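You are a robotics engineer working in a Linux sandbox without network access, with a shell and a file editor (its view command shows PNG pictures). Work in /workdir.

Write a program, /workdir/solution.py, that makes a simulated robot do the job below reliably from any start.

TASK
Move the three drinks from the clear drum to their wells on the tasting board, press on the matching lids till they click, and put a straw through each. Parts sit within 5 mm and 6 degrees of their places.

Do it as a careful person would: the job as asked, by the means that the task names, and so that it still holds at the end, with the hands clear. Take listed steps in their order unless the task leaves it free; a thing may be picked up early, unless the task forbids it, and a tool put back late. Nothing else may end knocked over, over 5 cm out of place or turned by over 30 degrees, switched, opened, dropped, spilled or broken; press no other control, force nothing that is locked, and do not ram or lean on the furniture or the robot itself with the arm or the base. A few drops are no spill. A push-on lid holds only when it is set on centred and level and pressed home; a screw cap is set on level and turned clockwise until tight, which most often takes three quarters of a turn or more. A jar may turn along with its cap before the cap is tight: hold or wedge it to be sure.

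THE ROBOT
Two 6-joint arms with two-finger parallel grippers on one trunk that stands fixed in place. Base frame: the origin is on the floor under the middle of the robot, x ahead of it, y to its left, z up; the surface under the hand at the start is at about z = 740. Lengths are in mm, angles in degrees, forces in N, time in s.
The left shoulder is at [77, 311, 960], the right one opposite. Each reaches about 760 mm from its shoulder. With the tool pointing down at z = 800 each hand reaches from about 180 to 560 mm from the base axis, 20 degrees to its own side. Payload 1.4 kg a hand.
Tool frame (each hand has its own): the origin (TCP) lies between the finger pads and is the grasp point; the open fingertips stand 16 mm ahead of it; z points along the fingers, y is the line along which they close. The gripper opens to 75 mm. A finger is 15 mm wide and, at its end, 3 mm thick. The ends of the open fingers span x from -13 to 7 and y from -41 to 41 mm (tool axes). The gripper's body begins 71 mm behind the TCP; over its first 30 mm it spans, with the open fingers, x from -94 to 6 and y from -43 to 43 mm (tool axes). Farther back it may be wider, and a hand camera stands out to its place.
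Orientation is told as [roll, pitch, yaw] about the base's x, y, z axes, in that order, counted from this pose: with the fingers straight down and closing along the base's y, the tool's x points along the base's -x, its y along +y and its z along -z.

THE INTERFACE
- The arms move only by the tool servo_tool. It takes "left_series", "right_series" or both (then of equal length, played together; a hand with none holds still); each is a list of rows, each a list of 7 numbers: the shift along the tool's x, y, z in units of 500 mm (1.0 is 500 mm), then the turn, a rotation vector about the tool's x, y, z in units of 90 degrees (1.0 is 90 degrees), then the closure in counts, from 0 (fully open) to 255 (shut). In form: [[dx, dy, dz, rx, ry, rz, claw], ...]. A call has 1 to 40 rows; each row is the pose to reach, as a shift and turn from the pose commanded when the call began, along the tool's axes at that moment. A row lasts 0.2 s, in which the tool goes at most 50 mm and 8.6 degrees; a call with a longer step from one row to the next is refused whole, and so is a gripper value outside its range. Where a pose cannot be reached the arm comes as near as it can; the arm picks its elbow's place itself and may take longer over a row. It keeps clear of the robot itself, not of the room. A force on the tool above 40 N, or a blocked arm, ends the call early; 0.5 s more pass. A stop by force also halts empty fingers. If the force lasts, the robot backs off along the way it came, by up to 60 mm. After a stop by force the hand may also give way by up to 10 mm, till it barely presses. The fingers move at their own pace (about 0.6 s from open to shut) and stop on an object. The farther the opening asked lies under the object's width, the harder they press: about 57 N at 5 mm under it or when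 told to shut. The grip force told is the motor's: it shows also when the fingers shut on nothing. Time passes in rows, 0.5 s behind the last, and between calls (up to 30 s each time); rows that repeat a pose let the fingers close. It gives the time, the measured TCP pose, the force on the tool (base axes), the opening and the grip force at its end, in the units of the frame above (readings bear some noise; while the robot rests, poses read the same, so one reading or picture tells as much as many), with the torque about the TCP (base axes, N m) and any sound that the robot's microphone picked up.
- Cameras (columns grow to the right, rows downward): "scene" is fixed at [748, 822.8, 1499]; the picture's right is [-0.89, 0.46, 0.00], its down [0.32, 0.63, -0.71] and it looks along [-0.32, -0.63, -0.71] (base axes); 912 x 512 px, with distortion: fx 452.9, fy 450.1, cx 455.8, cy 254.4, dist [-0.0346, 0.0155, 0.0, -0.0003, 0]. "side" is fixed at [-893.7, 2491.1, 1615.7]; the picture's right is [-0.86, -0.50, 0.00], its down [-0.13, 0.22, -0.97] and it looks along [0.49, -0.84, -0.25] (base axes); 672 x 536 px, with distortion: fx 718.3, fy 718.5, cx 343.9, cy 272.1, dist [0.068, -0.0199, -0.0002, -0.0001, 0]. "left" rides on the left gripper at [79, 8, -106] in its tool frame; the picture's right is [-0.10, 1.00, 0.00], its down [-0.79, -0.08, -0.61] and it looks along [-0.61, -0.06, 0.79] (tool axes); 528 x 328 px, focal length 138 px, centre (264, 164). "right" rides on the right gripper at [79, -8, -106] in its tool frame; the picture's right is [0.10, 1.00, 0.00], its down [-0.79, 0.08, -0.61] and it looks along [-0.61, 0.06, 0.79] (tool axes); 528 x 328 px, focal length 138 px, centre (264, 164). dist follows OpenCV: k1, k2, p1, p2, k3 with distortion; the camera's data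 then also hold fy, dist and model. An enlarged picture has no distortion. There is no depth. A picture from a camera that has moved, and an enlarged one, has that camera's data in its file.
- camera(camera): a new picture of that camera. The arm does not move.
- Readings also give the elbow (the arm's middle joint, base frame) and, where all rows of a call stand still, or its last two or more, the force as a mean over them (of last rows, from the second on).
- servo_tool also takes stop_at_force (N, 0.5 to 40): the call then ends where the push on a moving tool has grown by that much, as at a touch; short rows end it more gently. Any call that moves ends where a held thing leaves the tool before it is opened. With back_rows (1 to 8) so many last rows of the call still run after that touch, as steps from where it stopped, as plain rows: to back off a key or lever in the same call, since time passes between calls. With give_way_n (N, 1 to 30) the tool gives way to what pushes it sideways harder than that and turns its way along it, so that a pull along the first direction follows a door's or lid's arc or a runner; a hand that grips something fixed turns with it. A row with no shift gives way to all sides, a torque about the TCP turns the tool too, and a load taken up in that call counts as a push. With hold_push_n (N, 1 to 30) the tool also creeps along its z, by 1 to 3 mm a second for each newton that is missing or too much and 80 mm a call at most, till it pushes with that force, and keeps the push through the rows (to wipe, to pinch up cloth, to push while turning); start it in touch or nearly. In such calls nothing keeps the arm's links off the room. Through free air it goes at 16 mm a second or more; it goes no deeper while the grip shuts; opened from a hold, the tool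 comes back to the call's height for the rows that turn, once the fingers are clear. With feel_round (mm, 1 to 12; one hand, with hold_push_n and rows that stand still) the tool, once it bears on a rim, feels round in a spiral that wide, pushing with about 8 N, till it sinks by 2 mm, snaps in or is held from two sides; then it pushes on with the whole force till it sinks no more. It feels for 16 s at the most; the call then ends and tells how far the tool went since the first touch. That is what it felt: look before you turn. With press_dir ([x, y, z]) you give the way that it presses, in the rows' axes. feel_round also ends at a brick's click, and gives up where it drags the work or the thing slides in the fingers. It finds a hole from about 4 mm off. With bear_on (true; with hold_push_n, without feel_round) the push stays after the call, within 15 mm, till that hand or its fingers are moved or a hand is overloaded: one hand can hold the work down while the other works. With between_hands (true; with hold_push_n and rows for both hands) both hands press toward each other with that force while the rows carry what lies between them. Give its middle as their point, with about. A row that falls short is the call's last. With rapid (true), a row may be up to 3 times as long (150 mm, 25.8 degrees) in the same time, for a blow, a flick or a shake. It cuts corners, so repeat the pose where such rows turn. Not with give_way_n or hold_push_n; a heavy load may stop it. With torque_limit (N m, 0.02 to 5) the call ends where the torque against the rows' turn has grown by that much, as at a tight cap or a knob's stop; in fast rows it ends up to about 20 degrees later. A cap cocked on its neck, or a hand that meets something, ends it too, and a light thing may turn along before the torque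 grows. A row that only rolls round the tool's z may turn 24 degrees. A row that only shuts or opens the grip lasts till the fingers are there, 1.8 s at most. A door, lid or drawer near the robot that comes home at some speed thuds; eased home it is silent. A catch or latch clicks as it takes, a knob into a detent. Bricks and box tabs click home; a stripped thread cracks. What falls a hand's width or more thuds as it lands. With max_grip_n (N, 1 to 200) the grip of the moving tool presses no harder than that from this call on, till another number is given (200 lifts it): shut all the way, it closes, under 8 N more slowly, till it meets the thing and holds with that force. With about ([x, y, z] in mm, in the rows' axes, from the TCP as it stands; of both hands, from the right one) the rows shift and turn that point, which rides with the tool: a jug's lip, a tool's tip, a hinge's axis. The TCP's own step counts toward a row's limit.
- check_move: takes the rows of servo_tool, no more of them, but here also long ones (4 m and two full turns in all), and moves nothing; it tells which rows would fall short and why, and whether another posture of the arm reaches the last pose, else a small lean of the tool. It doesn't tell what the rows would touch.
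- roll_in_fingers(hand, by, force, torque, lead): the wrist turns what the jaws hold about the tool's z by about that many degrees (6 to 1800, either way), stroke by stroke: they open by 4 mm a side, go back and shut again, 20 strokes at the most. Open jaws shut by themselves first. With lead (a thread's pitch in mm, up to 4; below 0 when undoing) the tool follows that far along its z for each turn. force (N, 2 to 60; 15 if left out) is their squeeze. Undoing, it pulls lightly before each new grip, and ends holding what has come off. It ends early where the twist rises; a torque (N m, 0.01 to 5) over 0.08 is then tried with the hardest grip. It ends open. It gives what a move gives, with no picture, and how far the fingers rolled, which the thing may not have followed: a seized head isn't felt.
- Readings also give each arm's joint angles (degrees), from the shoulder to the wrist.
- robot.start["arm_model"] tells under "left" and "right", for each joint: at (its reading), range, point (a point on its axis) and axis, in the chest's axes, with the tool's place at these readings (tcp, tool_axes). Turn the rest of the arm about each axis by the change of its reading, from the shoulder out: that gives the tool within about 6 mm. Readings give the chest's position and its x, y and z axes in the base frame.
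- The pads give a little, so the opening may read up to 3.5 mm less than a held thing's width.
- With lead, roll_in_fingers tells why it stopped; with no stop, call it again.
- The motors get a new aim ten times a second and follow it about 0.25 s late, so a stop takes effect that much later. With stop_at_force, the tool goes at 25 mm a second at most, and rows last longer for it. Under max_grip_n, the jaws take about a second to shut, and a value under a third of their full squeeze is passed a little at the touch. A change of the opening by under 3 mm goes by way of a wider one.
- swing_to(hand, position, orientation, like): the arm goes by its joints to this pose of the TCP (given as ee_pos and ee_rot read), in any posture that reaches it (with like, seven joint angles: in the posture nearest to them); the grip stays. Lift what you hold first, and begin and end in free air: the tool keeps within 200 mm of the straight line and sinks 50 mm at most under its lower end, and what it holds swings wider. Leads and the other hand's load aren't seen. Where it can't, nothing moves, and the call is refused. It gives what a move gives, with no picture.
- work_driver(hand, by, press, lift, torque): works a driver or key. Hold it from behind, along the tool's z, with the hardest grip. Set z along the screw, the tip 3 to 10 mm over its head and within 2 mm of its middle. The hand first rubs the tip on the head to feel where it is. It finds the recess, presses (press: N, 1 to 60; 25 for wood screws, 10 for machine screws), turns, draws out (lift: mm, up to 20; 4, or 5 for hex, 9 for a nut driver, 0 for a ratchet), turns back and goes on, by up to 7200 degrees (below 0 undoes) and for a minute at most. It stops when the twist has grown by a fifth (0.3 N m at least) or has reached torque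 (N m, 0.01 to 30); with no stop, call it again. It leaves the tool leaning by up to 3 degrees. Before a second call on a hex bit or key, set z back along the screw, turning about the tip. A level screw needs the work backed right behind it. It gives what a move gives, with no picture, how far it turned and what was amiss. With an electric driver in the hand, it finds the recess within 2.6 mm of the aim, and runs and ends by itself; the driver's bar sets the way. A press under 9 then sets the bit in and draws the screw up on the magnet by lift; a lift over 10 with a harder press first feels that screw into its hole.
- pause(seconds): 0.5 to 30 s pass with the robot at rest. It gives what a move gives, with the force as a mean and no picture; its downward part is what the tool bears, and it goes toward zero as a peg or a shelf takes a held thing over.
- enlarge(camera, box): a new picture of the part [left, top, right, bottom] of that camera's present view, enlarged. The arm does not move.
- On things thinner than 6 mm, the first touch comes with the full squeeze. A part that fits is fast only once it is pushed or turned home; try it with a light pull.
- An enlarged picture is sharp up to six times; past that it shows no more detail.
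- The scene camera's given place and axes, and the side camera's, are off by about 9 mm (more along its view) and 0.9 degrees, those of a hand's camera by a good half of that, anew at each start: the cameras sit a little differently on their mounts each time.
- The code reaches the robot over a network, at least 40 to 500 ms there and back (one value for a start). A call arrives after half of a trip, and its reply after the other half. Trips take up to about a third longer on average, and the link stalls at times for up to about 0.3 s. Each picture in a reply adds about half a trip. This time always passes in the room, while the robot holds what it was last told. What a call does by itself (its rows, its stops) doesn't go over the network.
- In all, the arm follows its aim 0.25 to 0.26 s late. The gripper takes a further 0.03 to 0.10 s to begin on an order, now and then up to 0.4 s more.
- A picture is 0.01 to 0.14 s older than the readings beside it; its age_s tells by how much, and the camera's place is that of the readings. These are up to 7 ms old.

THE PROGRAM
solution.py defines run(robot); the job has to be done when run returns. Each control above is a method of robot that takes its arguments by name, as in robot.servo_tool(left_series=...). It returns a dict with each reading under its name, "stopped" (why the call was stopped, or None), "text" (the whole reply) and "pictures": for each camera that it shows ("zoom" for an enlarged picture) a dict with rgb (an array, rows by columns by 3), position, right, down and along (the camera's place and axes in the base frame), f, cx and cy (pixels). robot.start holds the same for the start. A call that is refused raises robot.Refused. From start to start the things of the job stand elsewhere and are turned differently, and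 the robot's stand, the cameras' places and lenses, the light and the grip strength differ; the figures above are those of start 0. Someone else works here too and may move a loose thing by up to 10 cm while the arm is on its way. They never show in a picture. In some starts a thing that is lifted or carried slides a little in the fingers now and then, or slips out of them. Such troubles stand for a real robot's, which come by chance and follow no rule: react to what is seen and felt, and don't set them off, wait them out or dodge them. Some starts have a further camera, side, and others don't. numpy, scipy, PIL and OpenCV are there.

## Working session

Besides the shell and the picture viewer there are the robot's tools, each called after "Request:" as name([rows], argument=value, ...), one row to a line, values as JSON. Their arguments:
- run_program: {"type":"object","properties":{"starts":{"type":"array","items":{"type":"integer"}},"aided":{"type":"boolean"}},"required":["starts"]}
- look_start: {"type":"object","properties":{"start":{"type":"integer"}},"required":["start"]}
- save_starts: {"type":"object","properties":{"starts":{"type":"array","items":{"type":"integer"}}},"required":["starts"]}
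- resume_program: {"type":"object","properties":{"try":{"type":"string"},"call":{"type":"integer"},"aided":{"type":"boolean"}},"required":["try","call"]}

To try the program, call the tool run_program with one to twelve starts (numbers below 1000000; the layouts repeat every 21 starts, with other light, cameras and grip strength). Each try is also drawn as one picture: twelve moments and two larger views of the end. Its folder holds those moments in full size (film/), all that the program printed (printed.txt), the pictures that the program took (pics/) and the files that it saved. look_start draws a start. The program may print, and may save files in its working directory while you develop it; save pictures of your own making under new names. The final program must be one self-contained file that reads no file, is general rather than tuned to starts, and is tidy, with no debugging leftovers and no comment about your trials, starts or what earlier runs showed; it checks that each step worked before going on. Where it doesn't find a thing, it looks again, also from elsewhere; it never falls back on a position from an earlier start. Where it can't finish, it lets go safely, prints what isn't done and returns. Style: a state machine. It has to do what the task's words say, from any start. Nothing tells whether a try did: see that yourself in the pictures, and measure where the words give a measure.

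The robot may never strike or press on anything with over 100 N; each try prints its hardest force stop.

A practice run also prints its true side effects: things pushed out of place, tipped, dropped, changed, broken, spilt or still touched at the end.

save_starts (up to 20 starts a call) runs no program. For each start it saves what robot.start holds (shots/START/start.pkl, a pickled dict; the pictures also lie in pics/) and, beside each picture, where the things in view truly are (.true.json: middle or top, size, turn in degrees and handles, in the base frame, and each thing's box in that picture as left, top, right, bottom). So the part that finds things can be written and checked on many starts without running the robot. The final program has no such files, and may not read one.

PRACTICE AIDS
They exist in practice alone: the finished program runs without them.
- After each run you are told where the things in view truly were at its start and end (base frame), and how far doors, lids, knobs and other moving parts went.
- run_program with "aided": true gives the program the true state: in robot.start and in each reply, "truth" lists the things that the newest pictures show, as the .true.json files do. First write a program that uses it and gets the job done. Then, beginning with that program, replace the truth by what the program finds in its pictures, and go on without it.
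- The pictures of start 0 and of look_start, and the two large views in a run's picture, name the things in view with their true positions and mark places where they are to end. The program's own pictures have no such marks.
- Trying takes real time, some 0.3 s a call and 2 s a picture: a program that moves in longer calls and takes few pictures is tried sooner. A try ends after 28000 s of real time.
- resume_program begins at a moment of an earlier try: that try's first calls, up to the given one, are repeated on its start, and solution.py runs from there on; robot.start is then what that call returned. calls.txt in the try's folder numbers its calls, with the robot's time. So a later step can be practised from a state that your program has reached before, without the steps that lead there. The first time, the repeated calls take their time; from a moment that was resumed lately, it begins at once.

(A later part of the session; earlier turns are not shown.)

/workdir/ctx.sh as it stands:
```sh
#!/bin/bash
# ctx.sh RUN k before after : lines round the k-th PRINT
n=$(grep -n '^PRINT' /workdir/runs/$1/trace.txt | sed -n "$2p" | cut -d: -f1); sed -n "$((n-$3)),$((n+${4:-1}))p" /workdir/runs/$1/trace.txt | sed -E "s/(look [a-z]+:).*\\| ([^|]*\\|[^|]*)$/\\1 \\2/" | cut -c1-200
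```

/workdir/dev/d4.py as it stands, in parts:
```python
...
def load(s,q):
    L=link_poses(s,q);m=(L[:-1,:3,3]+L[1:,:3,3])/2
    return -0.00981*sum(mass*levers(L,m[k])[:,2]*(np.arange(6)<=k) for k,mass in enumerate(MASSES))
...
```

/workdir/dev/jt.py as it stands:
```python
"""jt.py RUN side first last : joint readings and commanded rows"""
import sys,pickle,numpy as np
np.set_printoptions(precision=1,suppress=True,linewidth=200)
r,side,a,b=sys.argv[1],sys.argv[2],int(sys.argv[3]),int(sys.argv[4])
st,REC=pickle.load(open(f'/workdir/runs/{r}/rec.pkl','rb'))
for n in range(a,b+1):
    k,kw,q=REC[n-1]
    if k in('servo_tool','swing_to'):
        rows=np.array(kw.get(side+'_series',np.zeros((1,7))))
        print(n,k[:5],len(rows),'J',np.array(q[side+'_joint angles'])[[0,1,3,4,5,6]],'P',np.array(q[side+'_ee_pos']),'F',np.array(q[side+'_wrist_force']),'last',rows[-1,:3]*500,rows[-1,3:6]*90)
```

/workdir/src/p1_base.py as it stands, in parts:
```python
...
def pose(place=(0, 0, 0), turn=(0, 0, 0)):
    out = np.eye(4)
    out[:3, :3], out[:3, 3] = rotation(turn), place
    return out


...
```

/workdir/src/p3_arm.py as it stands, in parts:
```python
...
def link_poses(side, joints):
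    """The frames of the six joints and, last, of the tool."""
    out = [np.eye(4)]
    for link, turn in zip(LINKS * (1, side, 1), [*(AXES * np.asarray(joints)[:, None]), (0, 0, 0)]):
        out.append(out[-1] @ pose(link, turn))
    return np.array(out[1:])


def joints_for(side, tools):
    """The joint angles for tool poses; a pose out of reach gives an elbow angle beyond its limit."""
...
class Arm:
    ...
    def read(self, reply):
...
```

Request:
run_program(starts=[1001,2002,30003,40004,50005,600006,700007,800008,90009,123456,234567,345678])

```text
start 1001: the program ran to its end; ended at 559 s after 400 calls; force stops 0; side effects: none; picture: runs/027_start1001/film.png
truly, at the start (base frame, mm): tasting board middle [472.0, 183.0, 755.0], turned 0.0 degrees; cola taster cup middle [367.0, 295.0, 783.0], turned -29.0 degrees; black steel straw middle [480.0, -85.0, 816.0], turned -90.0 degrees; orange taster cup middle [526.0, 450.0, 797.0], turned -86.0 degrees; black steel straw middle [480.0, -130.0, 816.0], turned -90.0 degrees; lime taster cup middle [558.0, 302.0, 783.0], turned 43.0 degrees; black steel straw middle [480.0, -175.0, 816.0], turned -90.0 degrees; red taster lid middle [562.0, -120.0, 750.0], turned 67.0 degrees; orange taster lid middle [546.0, 24.0, 750.0], turned 154.0 degrees; green taster lid middle [427.0, 68.0, 750.0], turned -102.0 degrees
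truly, at the end (base frame, mm): tasting board middle [472.0, 183.0, 755.0], turned 0.0 degrees; cola taster cup middle [386.0, 191.0, 791.0], turned -56.0 degrees; black steel straw middle [556.0, 192.0, 822.0], turned -60.0 degrees; orange taster cup middle [472.0, 192.0, 791.0], turned -106.0 degrees; black steel straw middle [472.0, 193.0, 822.0], turned -59.0 degrees; lime taster cup middle [556.0, 192.0, 791.0], turned 82.0 degrees; black steel straw middle [387.0, 192.0, 822.0], turned -60.0 degrees; red taster lid middle [386.0, 191.0, 839.0], turned 51.0 degrees; orange taster lid middle [472.0, 192.0, 839.0], turned 168.0 degrees; green taster lid middle [556.0, 192.0, 839.0], turned -81.0 degrees
Done: three drinks in their wells, with lids and straws.

start 2002: the program ran to its end; ended at 565 s after 391 calls; force stops 0; side effects: none; picture: runs/027_start2002/film.png
truly, at the start (base frame, mm): tasting board middle [419.0, 39.0, 755.0], turned -84.0 degrees; cola taster cup middle [386.0, 410.0, 797.0], turned 88.0 degrees; black steel straw middle [430.0, -135.0, 816.0], turned -90.0 degrees; orange taster cup middle [416.0, 542.0, 783.0], turned -112.0 degrees; black steel straw middle [430.0, -180.0, 816.0], turned -90.0 degrees; lime taster cup middle [317.0, 231.0, 783.0], turned 75.0 degrees; black steel straw middle [430.0, -225.0, 816.0], turned -90.0 degrees; red taster lid middle [326.0, -310.0, 750.0], turned 3.0 degrees; orange taster lid middle [272.0, 41.0, 750.0], turned -8.0 degrees; green taster lid middle [528.0, -170.0, 750.0], turned 153.0 degrees; tasting leaflet middle [632.0, 120.0, 873.0], turned -95.0 degrees
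truly, at the end (base frame, mm): tasting board middle [419.0, 39.0, 755.0], turned -84.0 degrees; cola taster cup middle [418.0, 125.0, 791.0], turned 43.0 degrees; black steel straw middle [418.0, 125.0, 822.0], turned -67.0 degrees; orange taster cup middle [428.0, 40.0, 791.0], turned 113.0 degrees; black steel straw middle [427.0, 40.0, 822.0], turned -65.0 degrees; lime taster cup middle [436.0, -44.0, 791.0], turned 61.0 degrees; black steel straw middle [436.0, -43.0, 822.0], turned -67.0 degrees; red taster lid middle [418.0, 125.0, 839.0], turned 82.0 degrees; orange taster lid middle [428.0, 40.0, 839.0], turned -23.0 degrees; green taster lid middle [436.0, -44.0, 839.0], turned 133.0 degrees
Done: three drinks in their wells, with lids and straws.

start 30003: the program ran to its end; ended at 715 s after 436 calls; force stops 0; side effects: none; picture: runs/027_start30003/film.png
truly, at the start (base frame, mm): tasting board middle [354.0, 67.0, 755.0], turned 90.0 degrees; cola taster cup middle [241.0, 212.0, 783.0], turned -67.0 degrees; black steel straw middle [380.0, -135.0, 816.0], turned -90.0 degrees; orange taster cup middle [384.0, 348.0, 797.0], turned 99.0 degrees; black steel straw middle [380.0, -180.0, 816.0], turned -90.0 degrees; lime taster cup middle [301.0, 402.0, 797.0], turned -176.0 degrees; black steel straw middle [380.0, -225.0, 816.0], turned -90.0 degrees; red taster lid middle [242.0, -44.0, 750.0], turned -156.0 degrees; orange taster lid middle [470.0, -147.0, 750.0], turned 98.0 degrees; green taster lid middle [356.0, -312.0, 750.0], turned -136.0 degrees; tasting leaflet middle [571.0, 139.0, 873.0], turned -101.0 degrees
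truly, at the end (base frame, mm): tasting board middle [354.0, 67.0, 755.0], turned 90.0 degrees; cola taster cup middle [345.0, -19.0, 791.0], turned -61.0 degrees; black steel straw middle [345.0, 151.0, 822.0], turned -69.0 degrees; orange taster cup middle [345.0, 67.0, 791.0], turned 101.0 degrees; black steel straw middle [346.0, -18.0, 822.0], turned -64.0 degrees; lime taster cup middle [344.0, 152.0, 791.0], turned 133.0 degrees; black steel straw middle [346.0, 67.0, 822.0], turned -51.0 degrees; red taster lid middle [345.0, -19.0, 839.0], turned 169.0 degrees; orange taster lid middle [345.0, 67.0, 839.0], turned 91.0 degrees; green taster lid middle [344.0, 152.0, 839.0], turned -72.0 degrees; tasting leaflet middle [571.0, 139.0, 873.0], turned -101.0 degrees
Done: three drinks in their wells, with lids and straws.

start 40004: the program ran to its end; ended at 582 s after 463 calls; force stops 0; side effects: none; picture: runs/027_start40004/film.png
truly, at the start (base frame, mm): tasting board middle [476.0, 152.0, 755.0], turned 178.0 degrees; cola taster cup middle [297.0, 285.0, 783.0], turned -14.0 degrees; black steel straw middle [480.0, -85.0, 816.0], turned -90.0 degrees; orange taster cup middle [521.0, 569.0, 784.0], turned 140.0 degrees; black steel straw middle [480.0, -130.0, 816.0], turned -90.0 degrees; lime taster cup middle [380.0, 466.0, 797.0], turned 101.0 degrees; black steel straw middle [480.0, -175.0, 816.0], turned -90.0 degrees; red taster lid middle [398.0, -215.0, 750.0], turned -114.0 degrees; orange taster lid middle [542.0, -87.0, 750.0], turned 170.0 degrees; green taster lid middle [370.0, -13.0, 750.0], turned 17.0 degrees
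truly, at the end (base frame, mm): tasting board middle [476.0, 152.0, 755.0], turned 178.0 degrees; cola taster cup middle [561.0, 142.0, 791.0], turned -15.0 degrees; black steel straw middle [562.0, 142.0, 822.0], turned -65.0 degrees; orange taster cup middle [476.0, 143.0, 791.0], turned 63.0 degrees; black steel straw middle [476.0, 143.0, 822.0], turned -65.0 degrees; lime taster cup middle [391.0, 146.0, 791.0], turned 48.0 degrees; black steel straw middle [391.0, 146.0, 822.0], turned -53.0 degrees; red taster lid middle [561.0, 142.0, 839.0], turned -62.0 degrees; orange taster lid middle [476.0, 143.0, 839.0], turned -91.0 degrees; green taster lid middle [391.0, 146.0, 839.0], turned 37.0 degrees
Done: three drinks in their wells, with lids and straws.

start 50005: the program ran to its end; ended at 693 s after 402 calls; force stops 0; side effects: none; picture: runs/027_start50005/film.png
truly, at the start (base frame, mm): tasting board middle [456.0, 164.0, 755.0], turned -109.0 degrees; cola taster cup middle [428.0, 497.0, 797.0], turned 122.0 degrees; black steel straw middle [530.0, -85.0, 816.0], turned -90.0 degrees; orange taster cup middle [538.0, 431.0, 797.0], turned 57.0 degrees; black steel straw middle [530.0, -130.0, 816.0], turned -90.0 degrees; lime taster cup middle [623.0, 238.0, 783.0], turned -94.0 degrees; black steel straw middle [530.0, -175.0, 816.0], turned -90.0 degrees; red taster lid middle [474.0, -214.0, 750.0], turned -92.0 degrees; orange taster lid middle [381.0, -231.0, 750.0], turned 38.0 degrees; green taster lid middle [435.0, -117.0, 750.0], turned -88.0 degrees
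truly, at the end (base frame, mm): tasting board middle [456.0, 164.0, 755.0], turned -109.0 degrees; cola taster cup middle [490.0, 242.0, 791.0], turned 99.0 degrees; black steel straw middle [490.0, 242.0, 822.0], turned -53.0 degrees; orange taster cup middle [463.0, 160.0, 791.0], turned -17.0 degrees; black steel straw middle [463.0, 162.0, 822.0], turned -66.0 degrees; lime taster cup middle [436.0, 80.0, 791.0], turned -145.0 degrees; black steel straw middle [436.0, 81.0, 822.0], turned -59.0 degrees; red taster lid middle [490.0, 242.0, 839.0], turned -61.0 degrees; orange taster lid middle [463.0, 160.0, 839.0], turned 74.0 degrees; green taster lid middle [436.0, 80.0, 839.0], turned -81.0 degrees
Done: three drinks in their wells, with lids and straws.

start 600006: the program ran to its end; ended at 529 s after 411 calls; force stops 0; side effects: none; picture: runs/027_start600006/film.png
truly, at the start (base frame, mm): tasting board middle [354.0, 67.0, 755.0], turned 90.0 degrees; cola taster cup middle [241.0, 212.0, 783.0], turned -67.0 degrees; black steel straw middle [380.0, -135.0, 816.0], turned -90.0 degrees; orange taster cup middle [384.0, 348.0, 797.0], turned 99.0 degrees; black steel straw middle [380.0, -180.0, 816.0], turned -90.0 degrees; lime taster cup middle [301.0, 402.0, 797.0], turned -176.0 degrees; black steel straw middle [380.0, -225.0, 816.0], turned -90.0 degrees; red taster lid middle [242.0, -44.0, 750.0], turned -156.0 degrees; orange taster lid middle [470.0, -147.0, 750.0], turned 98.0 degrees; green taster lid middle [356.0, -312.0, 750.0], turned -136.0 degrees; tasting leaflet middle [571.0, 139.0, 873.0], turned -101.0 degrees
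truly, at the end (base frame, mm): tasting board middle [354.0, 67.0, 755.0], turned 90.0 degrees; cola taster cup middle [346.0, -18.0, 791.0], turned -61.0 degrees; black steel straw middle [343.0, 153.0, 822.0], turned -66.0 degrees; orange taster cup middle [345.0, 68.0, 791.0], turned 101.0 degrees; black steel straw middle [347.0, -18.0, 822.0], turned -65.0 degrees; lime taster cup middle [343.0, 153.0, 791.0], turned 133.0 degrees; black steel straw middle [346.0, 68.0, 822.0], turned -51.0 degrees; red taster lid middle [346.0, -18.0, 839.0], turned 169.0 degrees; orange taster lid middle [345.0, 68.0, 839.0], turned 91.0 degrees; green taster lid middle [343.0, 153.0, 839.0], turned -73.0 degrees; tasting leaflet middle [571.0, 139.0, 873.0], turned -101.0 degrees
Done: three drinks in their wells, with lids and straws.

start 700007: the program ran to its end; ended at 598 s after 377 calls; force stops 0; side effects: none; picture: runs/027_start700007/film.png
truly, at the start (base frame, mm): tasting board middle [472.0, 183.0, 755.0], turned 0.0 degrees; cola taster cup middle [367.0, 295.0, 783.0], turned -29.0 degrees; black steel straw middle [480.0, -85.0, 816.0], turned -90.0 degrees; orange taster cup middle [526.0, 450.0, 797.0], turned -86.0 degrees; black steel straw middle [480.0, -130.0, 816.0], turned -90.0 degrees; lime taster cup middle [558.0, 302.0, 783.0], turned 43.0 degrees; black steel straw middle [480.0, -175.0, 816.0], turned -90.0 degrees; red taster lid middle [562.0, -120.0, 750.0], turned 67.0 degrees; orange taster lid middle [546.0, 24.0, 750.0], turned 154.0 degrees; green taster lid middle [427.0, 68.0, 750.0], turned -102.0 degrees
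truly, at the end (base frame, mm): tasting board middle [472.0, 183.0, 755.0], turned 0.0 degrees; cola taster cup middle [387.0, 191.0, 791.0], turned -60.0 degrees; black steel straw middle [557.0, 192.0, 822.0], turned -60.0 degrees; orange taster cup middle [471.0, 191.0, 791.0], turned -107.0 degrees; black steel straw middle [472.0, 191.0, 822.0], turned -59.0 degrees; lime taster cup middle [556.0, 192.0, 791.0], turned 69.0 degrees; black steel straw middle [388.0, 191.0, 822.0], turned -60.0 degrees; red taster lid middle [387.0, 191.0, 839.0], turned 52.0 degrees; orange taster lid middle [471.0, 191.0, 839.0], turned 169.0 degrees; green taster lid middle [556.0, 192.0, 839.0], turned -81.0 degrees
Done: three drinks in their wells, with lids and straws.

start 800008: the program ran to its end; ended at 578 s after 466 calls; force stops 0; side effects: none; picture: runs/027_start800008/film.png
truly, at the start (base frame, mm): tasting board middle [560.0, 191.0, 755.0], turned -12.0 degrees; cola taster cup middle [369.0, 225.0, 783.0], turned 88.0 degrees; black steel straw middle [530.0, -135.0, 816.0], turned -90.0 degrees; orange taster cup middle [471.0, 469.0, 797.0], turned -90.0 degrees; black steel straw middle [530.0, -180.0, 816.0], turned -90.0 degrees; lime taster cup middle [356.0, 448.0, 783.0], turned -158.0 degrees; black steel straw middle [530.0, -225.0, 816.0], turned -90.0 degrees; red taster lid middle [565.0, -16.0, 750.0], turned -98.0 degrees; orange taster lid middle [450.0, -296.0, 750.0], turned -62.0 degrees; green taster lid middle [454.0, 24.0, 750.0], turned -111.0 degrees
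truly, at the end (base frame, mm): tasting board middle [560.0, 191.0, 755.0], turned -12.0 degrees; cola taster cup middle [478.0, 216.0, 791.0], turned 142.0 degrees; black steel straw middle [646.0, 182.0, 822.0], turned -32.0 degrees; orange taster cup middle [560.0, 200.0, 791.0], turned -151.0 degrees; black steel straw middle [560.0, 200.0, 822.0], turned -55.0 degrees; lime taster cup middle [645.0, 181.0, 791.0], turned 150.0 degrees; black steel straw middle [477.0, 215.0, 822.0], turned -49.0 degrees; red taster lid middle [478.0, 216.0, 839.0], turned -77.0 degrees; orange taster lid middle [560.0, 200.0, 839.0], turned 9.0 degrees; green taster lid middle [645.0, 181.0, 839.0], turned -88.0 degrees
Done: three drinks in their wells, with lids and straws.

start 90009: the program ran to its end; ended at 585 s after 456 calls; force stops 0; side effects: none; picture: runs/027_start90009/film.png
truly, at the start (base frame, mm): tasting board middle [576.0, -283.0, 755.0], turned 42.0 degrees; cola taster cup middle [761.0, 95.0, 797.0], turned 123.0 degrees; black steel straw middle [385.0, -364.0, 816.0], turned -135.0 degrees; orange taster cup middle [537.0, 37.0, 783.0], turned 12.0 degrees; black steel straw middle [354.0, -396.0, 816.0], turned -135.0 degrees; lime taster cup middle [491.0, -47.0, 783.0], turned 125.0 degrees; black steel straw middle [322.0, -428.0, 816.0], turned -135.0 degrees; red taster lid middle [274.0, -379.0, 750.0], turned -108.0 degrees; orange taster lid middle [382.0, -285.0, 750.0], turned 135.0 degrees; green taster lid middle [229.0, -493.0, 750.0], turned -71.0 degrees
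truly, at the end (base frame, mm): tasting board middle [575.0, -283.0, 755.0], turned 42.0 degrees; cola taster cup middle [505.0, -333.0, 791.0], turned 70.0 degrees; black steel straw middle [506.0, -333.0, 822.0], turned -128.0 degrees; orange taster cup middle [568.0, -276.0, 791.0], turned -21.0 degrees; black steel straw middle [568.0, -277.0, 822.0], turned -113.0 degrees; lime taster cup middle [633.0, -219.0, 791.0], turned 103.0 degrees; black steel straw middle [634.0, -219.0, 822.0], turned -100.0 degrees; red taster lid middle [505.0, -333.0, 839.0], turned -26.0 degrees; orange taster lid middle [568.0, -276.0, 839.0], turned 174.0 degrees; green taster lid middle [633.0, -219.0, 839.0], turned 27.0 degrees
Done: three drinks in their wells, with lids and straws.

start 123456: the program ran to its end; ended at 571 s after 467 calls; force stops 0; side effects: none; picture: runs/027_start123456/film.png
truly, at the start (base frame, mm): tasting board middle [523.0, 62.0, 755.0], turned -118.0 degrees; cola taster cup middle [358.0, 220.0, 783.0], turned -60.0 degrees; black steel straw middle [480.0, -135.0, 816.0], turned -90.0 degrees; orange taster cup middle [455.0, 391.0, 797.0], turned -110.0 degrees; black steel straw middle [480.0, -180.0, 816.0], turned -90.0 degrees; lime taster cup middle [574.0, 273.0, 783.0], turned 99.0 degrees; black steel straw middle [480.0, -225.0, 816.0], turned -90.0 degrees; red taster lid middle [566.0, -229.0, 750.0], turned -10.0 degrees; orange taster lid middle [310.0, -26.0, 750.0], turned -127.0 degrees; green taster lid middle [373.0, -146.0, 750.0], turned 126.0 degrees
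truly, at the end (base frame, mm): tasting board middle [523.0, 62.0, 755.0], turned -118.0 degrees; cola taster cup middle [570.0, 135.0, 791.0], turned -58.0 degrees; black steel straw middle [569.0, 136.0, 822.0], turned -62.0 degrees; orange taster cup middle [529.0, 58.0, 791.0], turned -151.0 degrees; black steel straw middle [489.0, -16.0, 822.0], turned -72.0 degrees; lime taster cup middle [490.0, -16.0, 791.0], turned 78.0 degrees; black steel straw middle [529.0, 58.0, 822.0], turned -62.0 degrees; red taster lid middle [570.0, 135.0, 839.0], turned -51.0 degrees; orange taster lid middle [529.0, 58.0, 839.0], turned -102.0 degrees; green taster lid middle [490.0, -16.0, 839.0], turned 133.0 degrees
enter: the straw has not found its way in
enter: the straw has not found its way in
Done: three drinks in their wells, with lids and straws.

start 234567: the program ran to its end; ended at 637 s after 432 calls; force stops 0; side effects: none; picture: runs/027_start234567/film.png
truly, at the start (base frame, mm): tasting board middle [523.0, 62.0, 755.0], turned -118.0 degrees; cola taster cup middle [358.0, 220.0, 783.0], turned -60.0 degrees; black steel straw middle [480.0, -135.0, 816.0], turned -90.0 degrees; orange taster cup middle [455.0, 391.0, 797.0], turned -110.0 degrees; black steel straw middle [480.0, -180.0, 816.0], turned -90.0 degrees; lime taster cup middle [574.0, 273.0, 783.0], turned 99.0 degrees; black steel straw middle [480.0, -225.0, 816.0], turned -90.0 degrees; red taster lid middle [566.0, -229.0, 750.0], turned -10.0 degrees; orange taster lid middle [310.0, -26.0, 750.0], turned -127.0 degrees; green taster lid middle [373.0, -146.0, 750.0], turned 126.0 degrees
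truly, at the end (base frame, mm): tasting board middle [523.0, 62.0, 755.0], turned -118.0 degrees; cola taster cup middle [570.0, 134.0, 791.0], turned -62.0 degrees; black steel straw middle [570.0, 134.0, 822.0], turned -62.0 degrees; orange taster cup middle [530.0, 59.0, 791.0], turned -146.0 degrees; black steel straw middle [489.0, -17.0, 822.0], turned -72.0 degrees; lime taster cup middle [490.0, -17.0, 791.0], turned 78.0 degrees; black steel straw middle [529.0, 59.0, 822.0], turned -63.0 degrees; red taster lid middle [570.0, 134.0, 839.0], turned -53.0 degrees; orange taster lid middle [530.0, 59.0, 839.0], turned -102.0 degrees; green taster lid middle [490.0, -17.0, 839.0], turned 132.0 degrees
Done: three drinks in their wells, with lids and straws.

start 345678: the program ran to its end; ended at 650 s after 398 calls; force stops 0; side effects: none; picture: runs/027_start345678/film.png
truly, at the start (base frame, mm): tasting board middle [523.0, 62.0, 755.0], turned -118.0 degrees; cola taster cup middle [358.0, 220.0, 783.0], turned -60.0 degrees; black steel straw middle [480.0, -135.0, 816.0], turned -90.0 degrees; orange taster cup middle [455.0, 391.0, 797.0], turned -110.0 degrees; black steel straw middle [480.0, -180.0, 816.0], turned -90.0 degrees; lime taster cup middle [574.0, 273.0, 783.0], turned 99.0 degrees; black steel straw middle [480.0, -225.0, 816.0], turned -90.0 degrees; red taster lid middle [566.0, -229.0, 750.0], turned -10.0 degrees; orange taster lid middle [310.0, -26.0, 750.0], turned -127.0 degrees; green taster lid middle [373.0, -146.0, 750.0], turned 126.0 degrees
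truly, at the end (base frame, mm): tasting board middle [523.0, 62.0, 755.0], turned -118.0 degrees; cola taster cup middle [570.0, 133.0, 791.0], turned -62.0 degrees; black steel straw middle [570.0, 132.0, 822.0], turned -62.0 degrees; orange taster cup middle [531.0, 59.0, 791.0], turned -150.0 degrees; black steel straw middle [491.0, -16.0, 822.0], turned -72.0 degrees; lime taster cup middle [491.0, -16.0, 791.0], turned 79.0 degrees; black steel straw middle [532.0, 59.0, 822.0], turned -63.0 degrees; red taster lid middle [570.0, 133.0, 839.0], turned -55.0 degrees; orange taster lid middle [531.0, 59.0, 839.0], turned -100.0 degrees; green taster lid middle [491.0, -16.0, 839.0], turned 133.0 degrees
Done: three drinks in their wells, with lids and straws.
```

```bash
cd /workdir; ./ctx.sh 027_start123456 1 16 42 | sed -E 's/(look [a-z]+:).*\| (.*\|.*)/\1 \2/' | cut -c1-130
```

```text
  299 travel left [557.6 131.  996.5] part-target [  0.   -0.6 115. ] lean 0.3 w 5.4
  301 look left:  (0 ok)
  301 look scene:  (1 ok)
  302 look right:  (2 ok)
ENTER call 302 t 395.6 
  303 look left: red lid False 0.13 0.03 1 n36  | straw True 0.94 1.00 0 n67  
  304 look scene: red lid False  | straw True 0.93 1.00 0 n61  
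  311 poise False part-target [  2.2  -1.2 107.3] lean 1.2 w 5.4
  312 look left: red lid False 0.21 0.03 0 n37  | straw True 0.99 1.00 0 n67  
  313 look scene: red lid False  | straw True 0.92 1.00 0 n60  
  313 poise True part-target [  1.8  -1.7 107.3] lean 1.2 w 5.4
  314 lower  part-target [ 2.3 -1.6 96.9] lean 0.5 w 5.4
  315 lower  part-target [ 8.3 -3.1 95.9] lean 1.0 w 5.4
  316 lower  part-target [16.  -5.4 93.7] lean 1.9 w 5.4
  317 look left: red lid True 0.46 0.05 4 n38  | straw True 0.99 0.98 0 n47  
  318 look scene: red lid False 0.15 0.06 6 n85  | straw True 0.63 1.00 44 n55  
PRINT enter: the straw has not found its way in
   trouble pics 319 320
RECOVER call 320 t 412.8 
  321 glide  part-target [ 20.6   3.3 117.5] lean 3.9 w 5.4
  322 look left: straw True 0.91 0.99 12 n67  
  323 look scene: straw True 0.86 0.93 1 n61  
REDIRECT call 323 t 415.6 
BRING call 323 t 415.6 
  324 travel left [560.7 130.4 995.4] part-target [  0.9  -0.9 113.7] lean 1.4 w 5.4
  326 look left:  (0 ok)
  326 look scene:  (1 ok)
  327 look right:  (2 ok)
ENTER call 327 t 417.9 
  328 look left: red lid True 0.72 0.53 3 n34  | straw True 0.98 0.91 0 n67  
  329 look scene: red lid False 0.20 0.07 1 n70  | straw True 0.88 0.95 1 n60  
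  334 poise False part-target [  1.5  -1.7 103.6] lean 1.5 w 5.4
  335 look left: red lid True 0.68 0.54 18 n37  | straw True 0.81 0.87 2 n68  
  336 look scene: red lid False  | straw True 0.77 0.97 21 n60  
  336 poise True part-target [  2.4  -1.6 105.5] lean 1.4 w 5.4
  337 lower  part-target [ 4.1 -2.4 97.1] lean 1.5 w 5.4
  338 lower  part-target [11.1 -4.9 95.7] lean 2.1 w 5.4
  339 lower  part-target [19.  -7.6 93.3] lean 3.1 w 5.4
  340 look left: red lid True 0.48 0.42 74 n38  | straw True 0.93 0.98 0 n47  
  341 look scene: red lid False 0.24 0.05 0 n62  | straw True 0.69 0.71 11 n51  
PRINT enter: the straw has not found its way in
   trouble pics 342 343
RECOVER call 343 t 432.2 
  344 glide  part-target [ 23.8  -9.1 119.8] lean 4.1 w 5.4
  345 look left: straw True 0.97 0.97 1 n67  
  346 look scene: straw True 0.77 1.00 16 n59  
REDIRECT call 346 t 435.6 
BRING call 346 t 435.6 
  347 travel left [561.1 128.5 995.7] part-target [  2.5   0.6 114.4] lean 0.7 w 5.4
  349 look left:  (0 ok)
  349 look scene:  (1 ok)
  350 look right:  (2 ok)
ENTER call 350 t 437.7 
  351 look left: red lid True 0.17 0.03 1 n35  | straw True 0.91 1.00 3 n67  
   SLID? 352 straw 0.00 -> 0.95
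  352 look scene: red lid False 0.57 0.70 128 n90  | straw True 0.77 0.94 49 n65  
  354 poise False part-target [  2.1   0.8 105.8] lean 1.1 w 5.4
  355 look left: red lid True 1.00 0.97 2 n35  | straw True 0.68 0.90 43 n70  
  356 look scene: red lid False 0.59 0.67 73 n85  | straw True 0.79 1.00 16 n62  
```

```bash
cd /workdir && grep -n -B16 'CHECK red lid' runs/027_start123456/trace.txt | cut -c1-170; sed -n '/^  303 /,/^  304 /p' runs/027_start123456/trace.txt; python3 dev/pic.py w460 027_start123456:303,304,317,318,355,356
```

```text
207-  184 look scene: board True 0.86 0.81 0 n145  | cola cup True 0.80 0.83 0 n71  | red lid True 1.00 0.93 1 n67  
208-  184 poise True part-target [ 2.   0.3 12.2] lean 0.8 w 31.8
209-  185 lower  part-target [-1.6 -1.7  4.1] lean 0.4 w 31.8
210-  186 look right: board None  | cola cup True 0.70 0.67 7 n39  | red lid True 0.67 0.72 1 n99  
211-  187 look scene: board True 0.83 0.81 0 n139  | cola cup True 0.84 0.84 0 n68  | red lid True 0.93 0.99 1 n67  
212-PRESS call 187 t 244.1 
213-  188 press 6 part-target [-0.2 -0.1  4.2] lean 0.4 w 31.8
214-   TEXT 189 heard: snap
215-  189 press 18 part-target [3.1 0.9 6.8] lean 0.7 w 31.8
216-LET_GO call 189 t 251.4 
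217-  190 grip 50.0 grip-part [ 3.   2.4 22.5] w 49.8
218-  191 glide  grip-part [ 3.3  3.7 55.8] w 49.8
219-CHECK call 191 t 255.1 
220-  192 look right: board None  | cola cup False 0.21 0.08 17 n61  | red lid True 0.35 0.44 53 n96  
221-  193 travel right [ 209.3 -291.1 1001. ] grip-part [-350.8 -421.8  147.5] w 49.8
222-  194 look scene: board True 0.82 0.82 1 n184  | cola cup False  | red lid False  
223:CHECK red lid [-0.3 -1.5 -0.1] 1.7
  303 look left: board None  | cola cup None  | red lid False 0.13 0.03 1 n36  | straw True 0.94 1.00 0 n67  
  304 look scene: board True 0.73 0.87 1 n104  | cola cup False 0.14 0.07 0 n30  | red lid False  | straw True 0.93 1.00 0 n61  
```

View /workdir/pics/a.png

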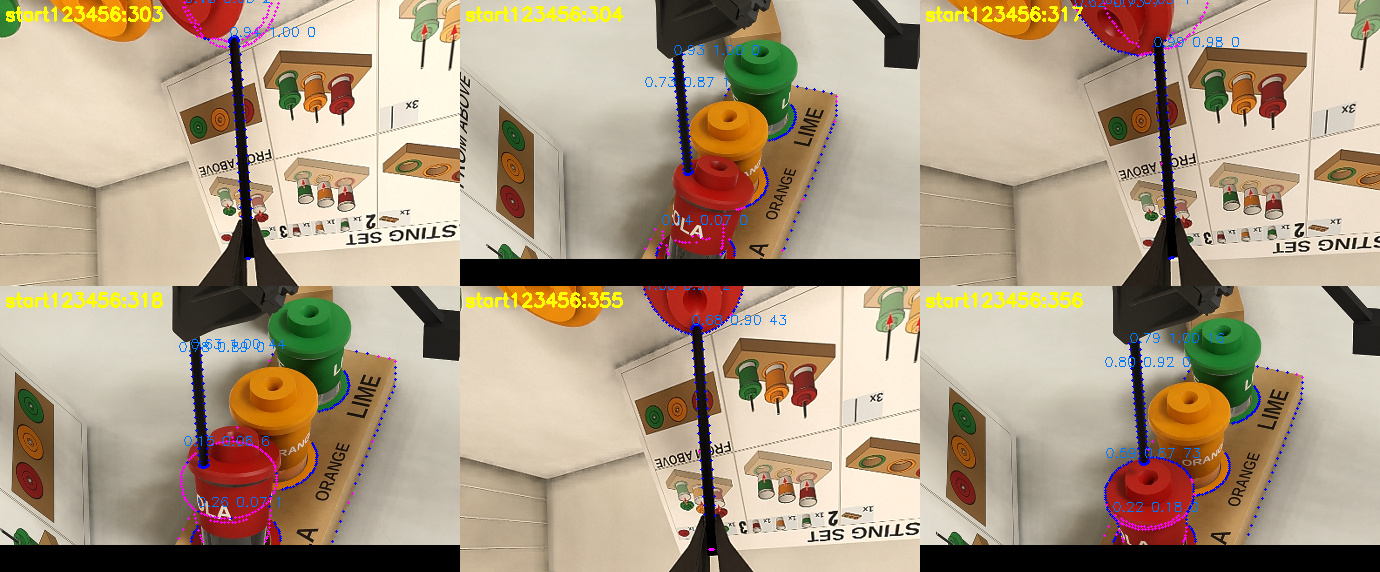

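```bash
cd /workdir && python3 dev/jt.py 027_start123456 right 180 197; python3 - <<'EOF'
import pickle,numpy as np,glob
np.set_printoptions(precision=1,suppress=True,linewidth=200)
exec(''.join(open(f).read() for f in sorted(glob.glob('/workdir/src/p[1-3]*.py'))))
st,R=pickle.load(open('runs/027_start123456/rec.pkl','rb'))
print(R[188][2]['text'])
J=np.array(R[187][2]['right_joint angles'])[[0,1,3,4,5,6]]-(0,0,0,0,90,0)
T=link_poses(-1,J)[-1]
for r in R[188][1]['right_series']:
    P=T@pose(np.array(r[:3])*500,np.array(r[3:6])*90);print(P[:3,3],joints_for(-1,P))
EOF
grep -h -A2 'heard: snap' runs/02[567]_*/trace.txt | grep press | awk '{print $3}' | sort | uniq -c;  grep -h -A3 'heard: snap' runs/02[567]_*/trace.txt | grep 'grip 50' | sed -E 's/.*\[(.*)\].*/\1/' | awk '{print int($3)}' | sort -n | uniq -c | tr '\n' ';'
```

```text
180 servo 3 J [39.4 65.6 41.  24.2 87.2  0.7] P [568.6 128.7 865.9] F [ 0.   0.  -0.9] last [ 0.   0.  -0.3] [0. 0. 0.]
181 servo 3 J [39.4 65.6 41.1 24.2 87.7  0.7] P [569.1 128.2 866.2] F [ 1.4  1.2 -0.8] last [-0.1  0.2 -0.5] [ 0.2  0.1 -0.1]
182 servo 3 J [39.4 65.5 41.1 24.1 87.8  0.7] P [569.7 127.8 866.3] F [6.8 4.8 0.2] last [ 0.3 -1.1 -0. ] [0.5 0.  0. ]
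185 servo 7 J [39.5 65.6 42.2 23.9 87.8  0.7] P [566.5 125.9 858.7] F [ 0.3 -0.1 -0.4] last [ 8.7 -0.8  5.7] [0.2 0.9 0. ]
188 servo 12 J [39.5 65.5 42.8 22.8 87.6  0.8] P [567.  128.3 858.2] F [-1.4 -1.5 -1.3] last [-1.   1.  -3.4] [-0.1  0.  -0.1]
189 servo 15 J [39.4 66.4 40.6 23.8 87.6  0.8] P [570.2 129.  860.7] F [-10.   -8.7  -1.1] last [-0.8  1.   1.6] [-0.3 -0.6  0. ]
190 servo 4 J [39.4 66.6 37.2 26.2 87.6  0.8] P [573.5 131.1 876.8] F [-5.7 -4.3 -0.1] last [-3.1 -1.3  0.7] [ 0.1 -0.2  0.1]
191 servo 9 J [39.4 67.3 28.5 33.7 87.6  0.8] P [573.3 131.6 909.8] F [-1.3 -0.1 -1.5] last [-36.4   1.4 -27.5] [-0.  -0.8 -0. ]
193 servo 27 J [  1.6 -33.1 123.2  70.2  89.4   2.2] P [ 220.4 -291.9  999.7] F [ 0.6  0.1 -1.6] last [ 273.3  -87.6 -477.6] [24.8 28.3 33.6]
195 servo 8 J [  1.3 -23.8 107.4  76.2  89.1   2.3] P [ 252.1 -291.5 1048.1] F [ 0.7  1.4 -0.2] last [-44.9   2.2 -35.3] [-0.1 -0.7 -0.2]
197 swing 1 J [  1.3 -23.8 107.4  76.1  89.1   2.3] P [ 252.1 -291.5 1048.1] F [1.7 0.8 0.1] last [0. 0. 0.] [0. 0. 0.]
t: 251.4
left_ee_pos: [245.4, 284.4, 1051.5]
left_ee_rot: [-1.9, -22.0, 0.1]
left_wrist_force: [1.0, 0.2, 0.8]
left_moment: [0.02, 0.01, -0.03]
left_grip_width: 75.0
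left_finger_force: 0.0
left_joint angles: [3.6, -26.5, 0.0, 108.3, 76.1, 89.5, 3.4]
left_elbow: [-36.9, 306.0, 1196.1]
right_ee_pos: [570.2, 129.0, 860.7]
right_ee_rot: [3.3, -49.1, 38.2]
right_wrist_force: [-10.0, -8.7, -1.1]
right_moment: [-0.01, 0.07, 0.02]
right_grip_width: 31.8
right_finger_force: 37.4
right_joint angles: [39.4, 66.4, 0.0, 40.6, 23.8, 87.6, 0.8]
right_elbow: [261.9, -133.9, 1066.1]
right joints allow a turn about the tool's z of: [120.0, -120.0]
chest position: [0.1, 0.1, 959.9]
chest axes: [[1.0, 0.0, 0.0], [0.0, 1.0, 0.0], [0.0, 0.0, 1.0]]
heard: snap
[559.8 122.5 830. ] [39.5 67.4 43.5 23.6 -2.5  0.8]
[551.3 116.  802.2] [39.6 69.3 44.3 24.3 -2.5  0.8]
[538.9 105.5 778.5] [39.6 70.7 44.9 26.8 -2.4  0.8]
[525.7  94.3 756.2] [39.6 72.  45.6 29.3 -2.4  0.7]
[511.7  82.5 735.2] [39.6 73.3 46.3 31.8 -2.3  0.7]
[491.9  65.7 709.6] [39.6 75.  47.2 35.2 -2.2  0.6]
[471.2  48.2 686.7] [39.6 76.8 48.1 38.5 -2.   0.6]
[471.2  48.2 686.7] [39.6 76.8 48.1 38.5 -2.   0.6]
[471.2  48.2 686.7] [39.6 76.8 48.1 38.5 -2.   0.6]
[491.9  65.7 709.6] [39.6 75.  47.2 35.2 -2.2  0.6]
[511.7  82.5 735.2] [39.6 73.3 46.3 31.8 -2.3  0.7]
[525.7  94.3 756.2] [39.6 72.  45.6 29.3 -2.4  0.7]
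[538.9 105.5 778.5] [39.6 70.7 44.9 26.8 -2.4  0.8]
[554.5 118.7 817.3] [39.5 68.1 44.1 24.3 -2.5  0.8]
[568.  130.  858.1] [39.5 65.5 43.3 21.7 -2.6  0.9]
     93 18
      2 6
      1 -2;      3 -1;     82 0;      4 1;      1 2;      1 22;
```

```bash
cd /workdir && grep 'travel right \[ *2[0-9][0-9]\.[0-9 ]* -2[89]' runs/027_start123456/trace.txt | cut -c1-50; grep -n 'reset_aim' runs/02[567]_*/trace.txt | grep -v 'grip-part' | head -20; grep -B1 'reset_aim' runs/02[567]_*/trace.txt | grep -v -E 'reset_aim|REACH|^--' | wc -l; python3 dev/pic.py w460 027_start123456:186,192,194
```

```text
  6 travel right [ 239.6 -288.6 1052. ]  w 75.0
  15 travel right [ 240.1 -288.7 1051.6]  w 75.0
  193 travel right [ 209.3 -291.1 1001. ] grip-par
  195 travel right [ 240.7 -290.3 1050. ]  w 49.8
  277 travel right [ 239.9 -290.5 1051.2] grip-par
  425 travel right [ 240.8 -290.7 1051.9] grip-par
  466 travel right [ 238.4 -288.9 1051.7] grip-par
1
```

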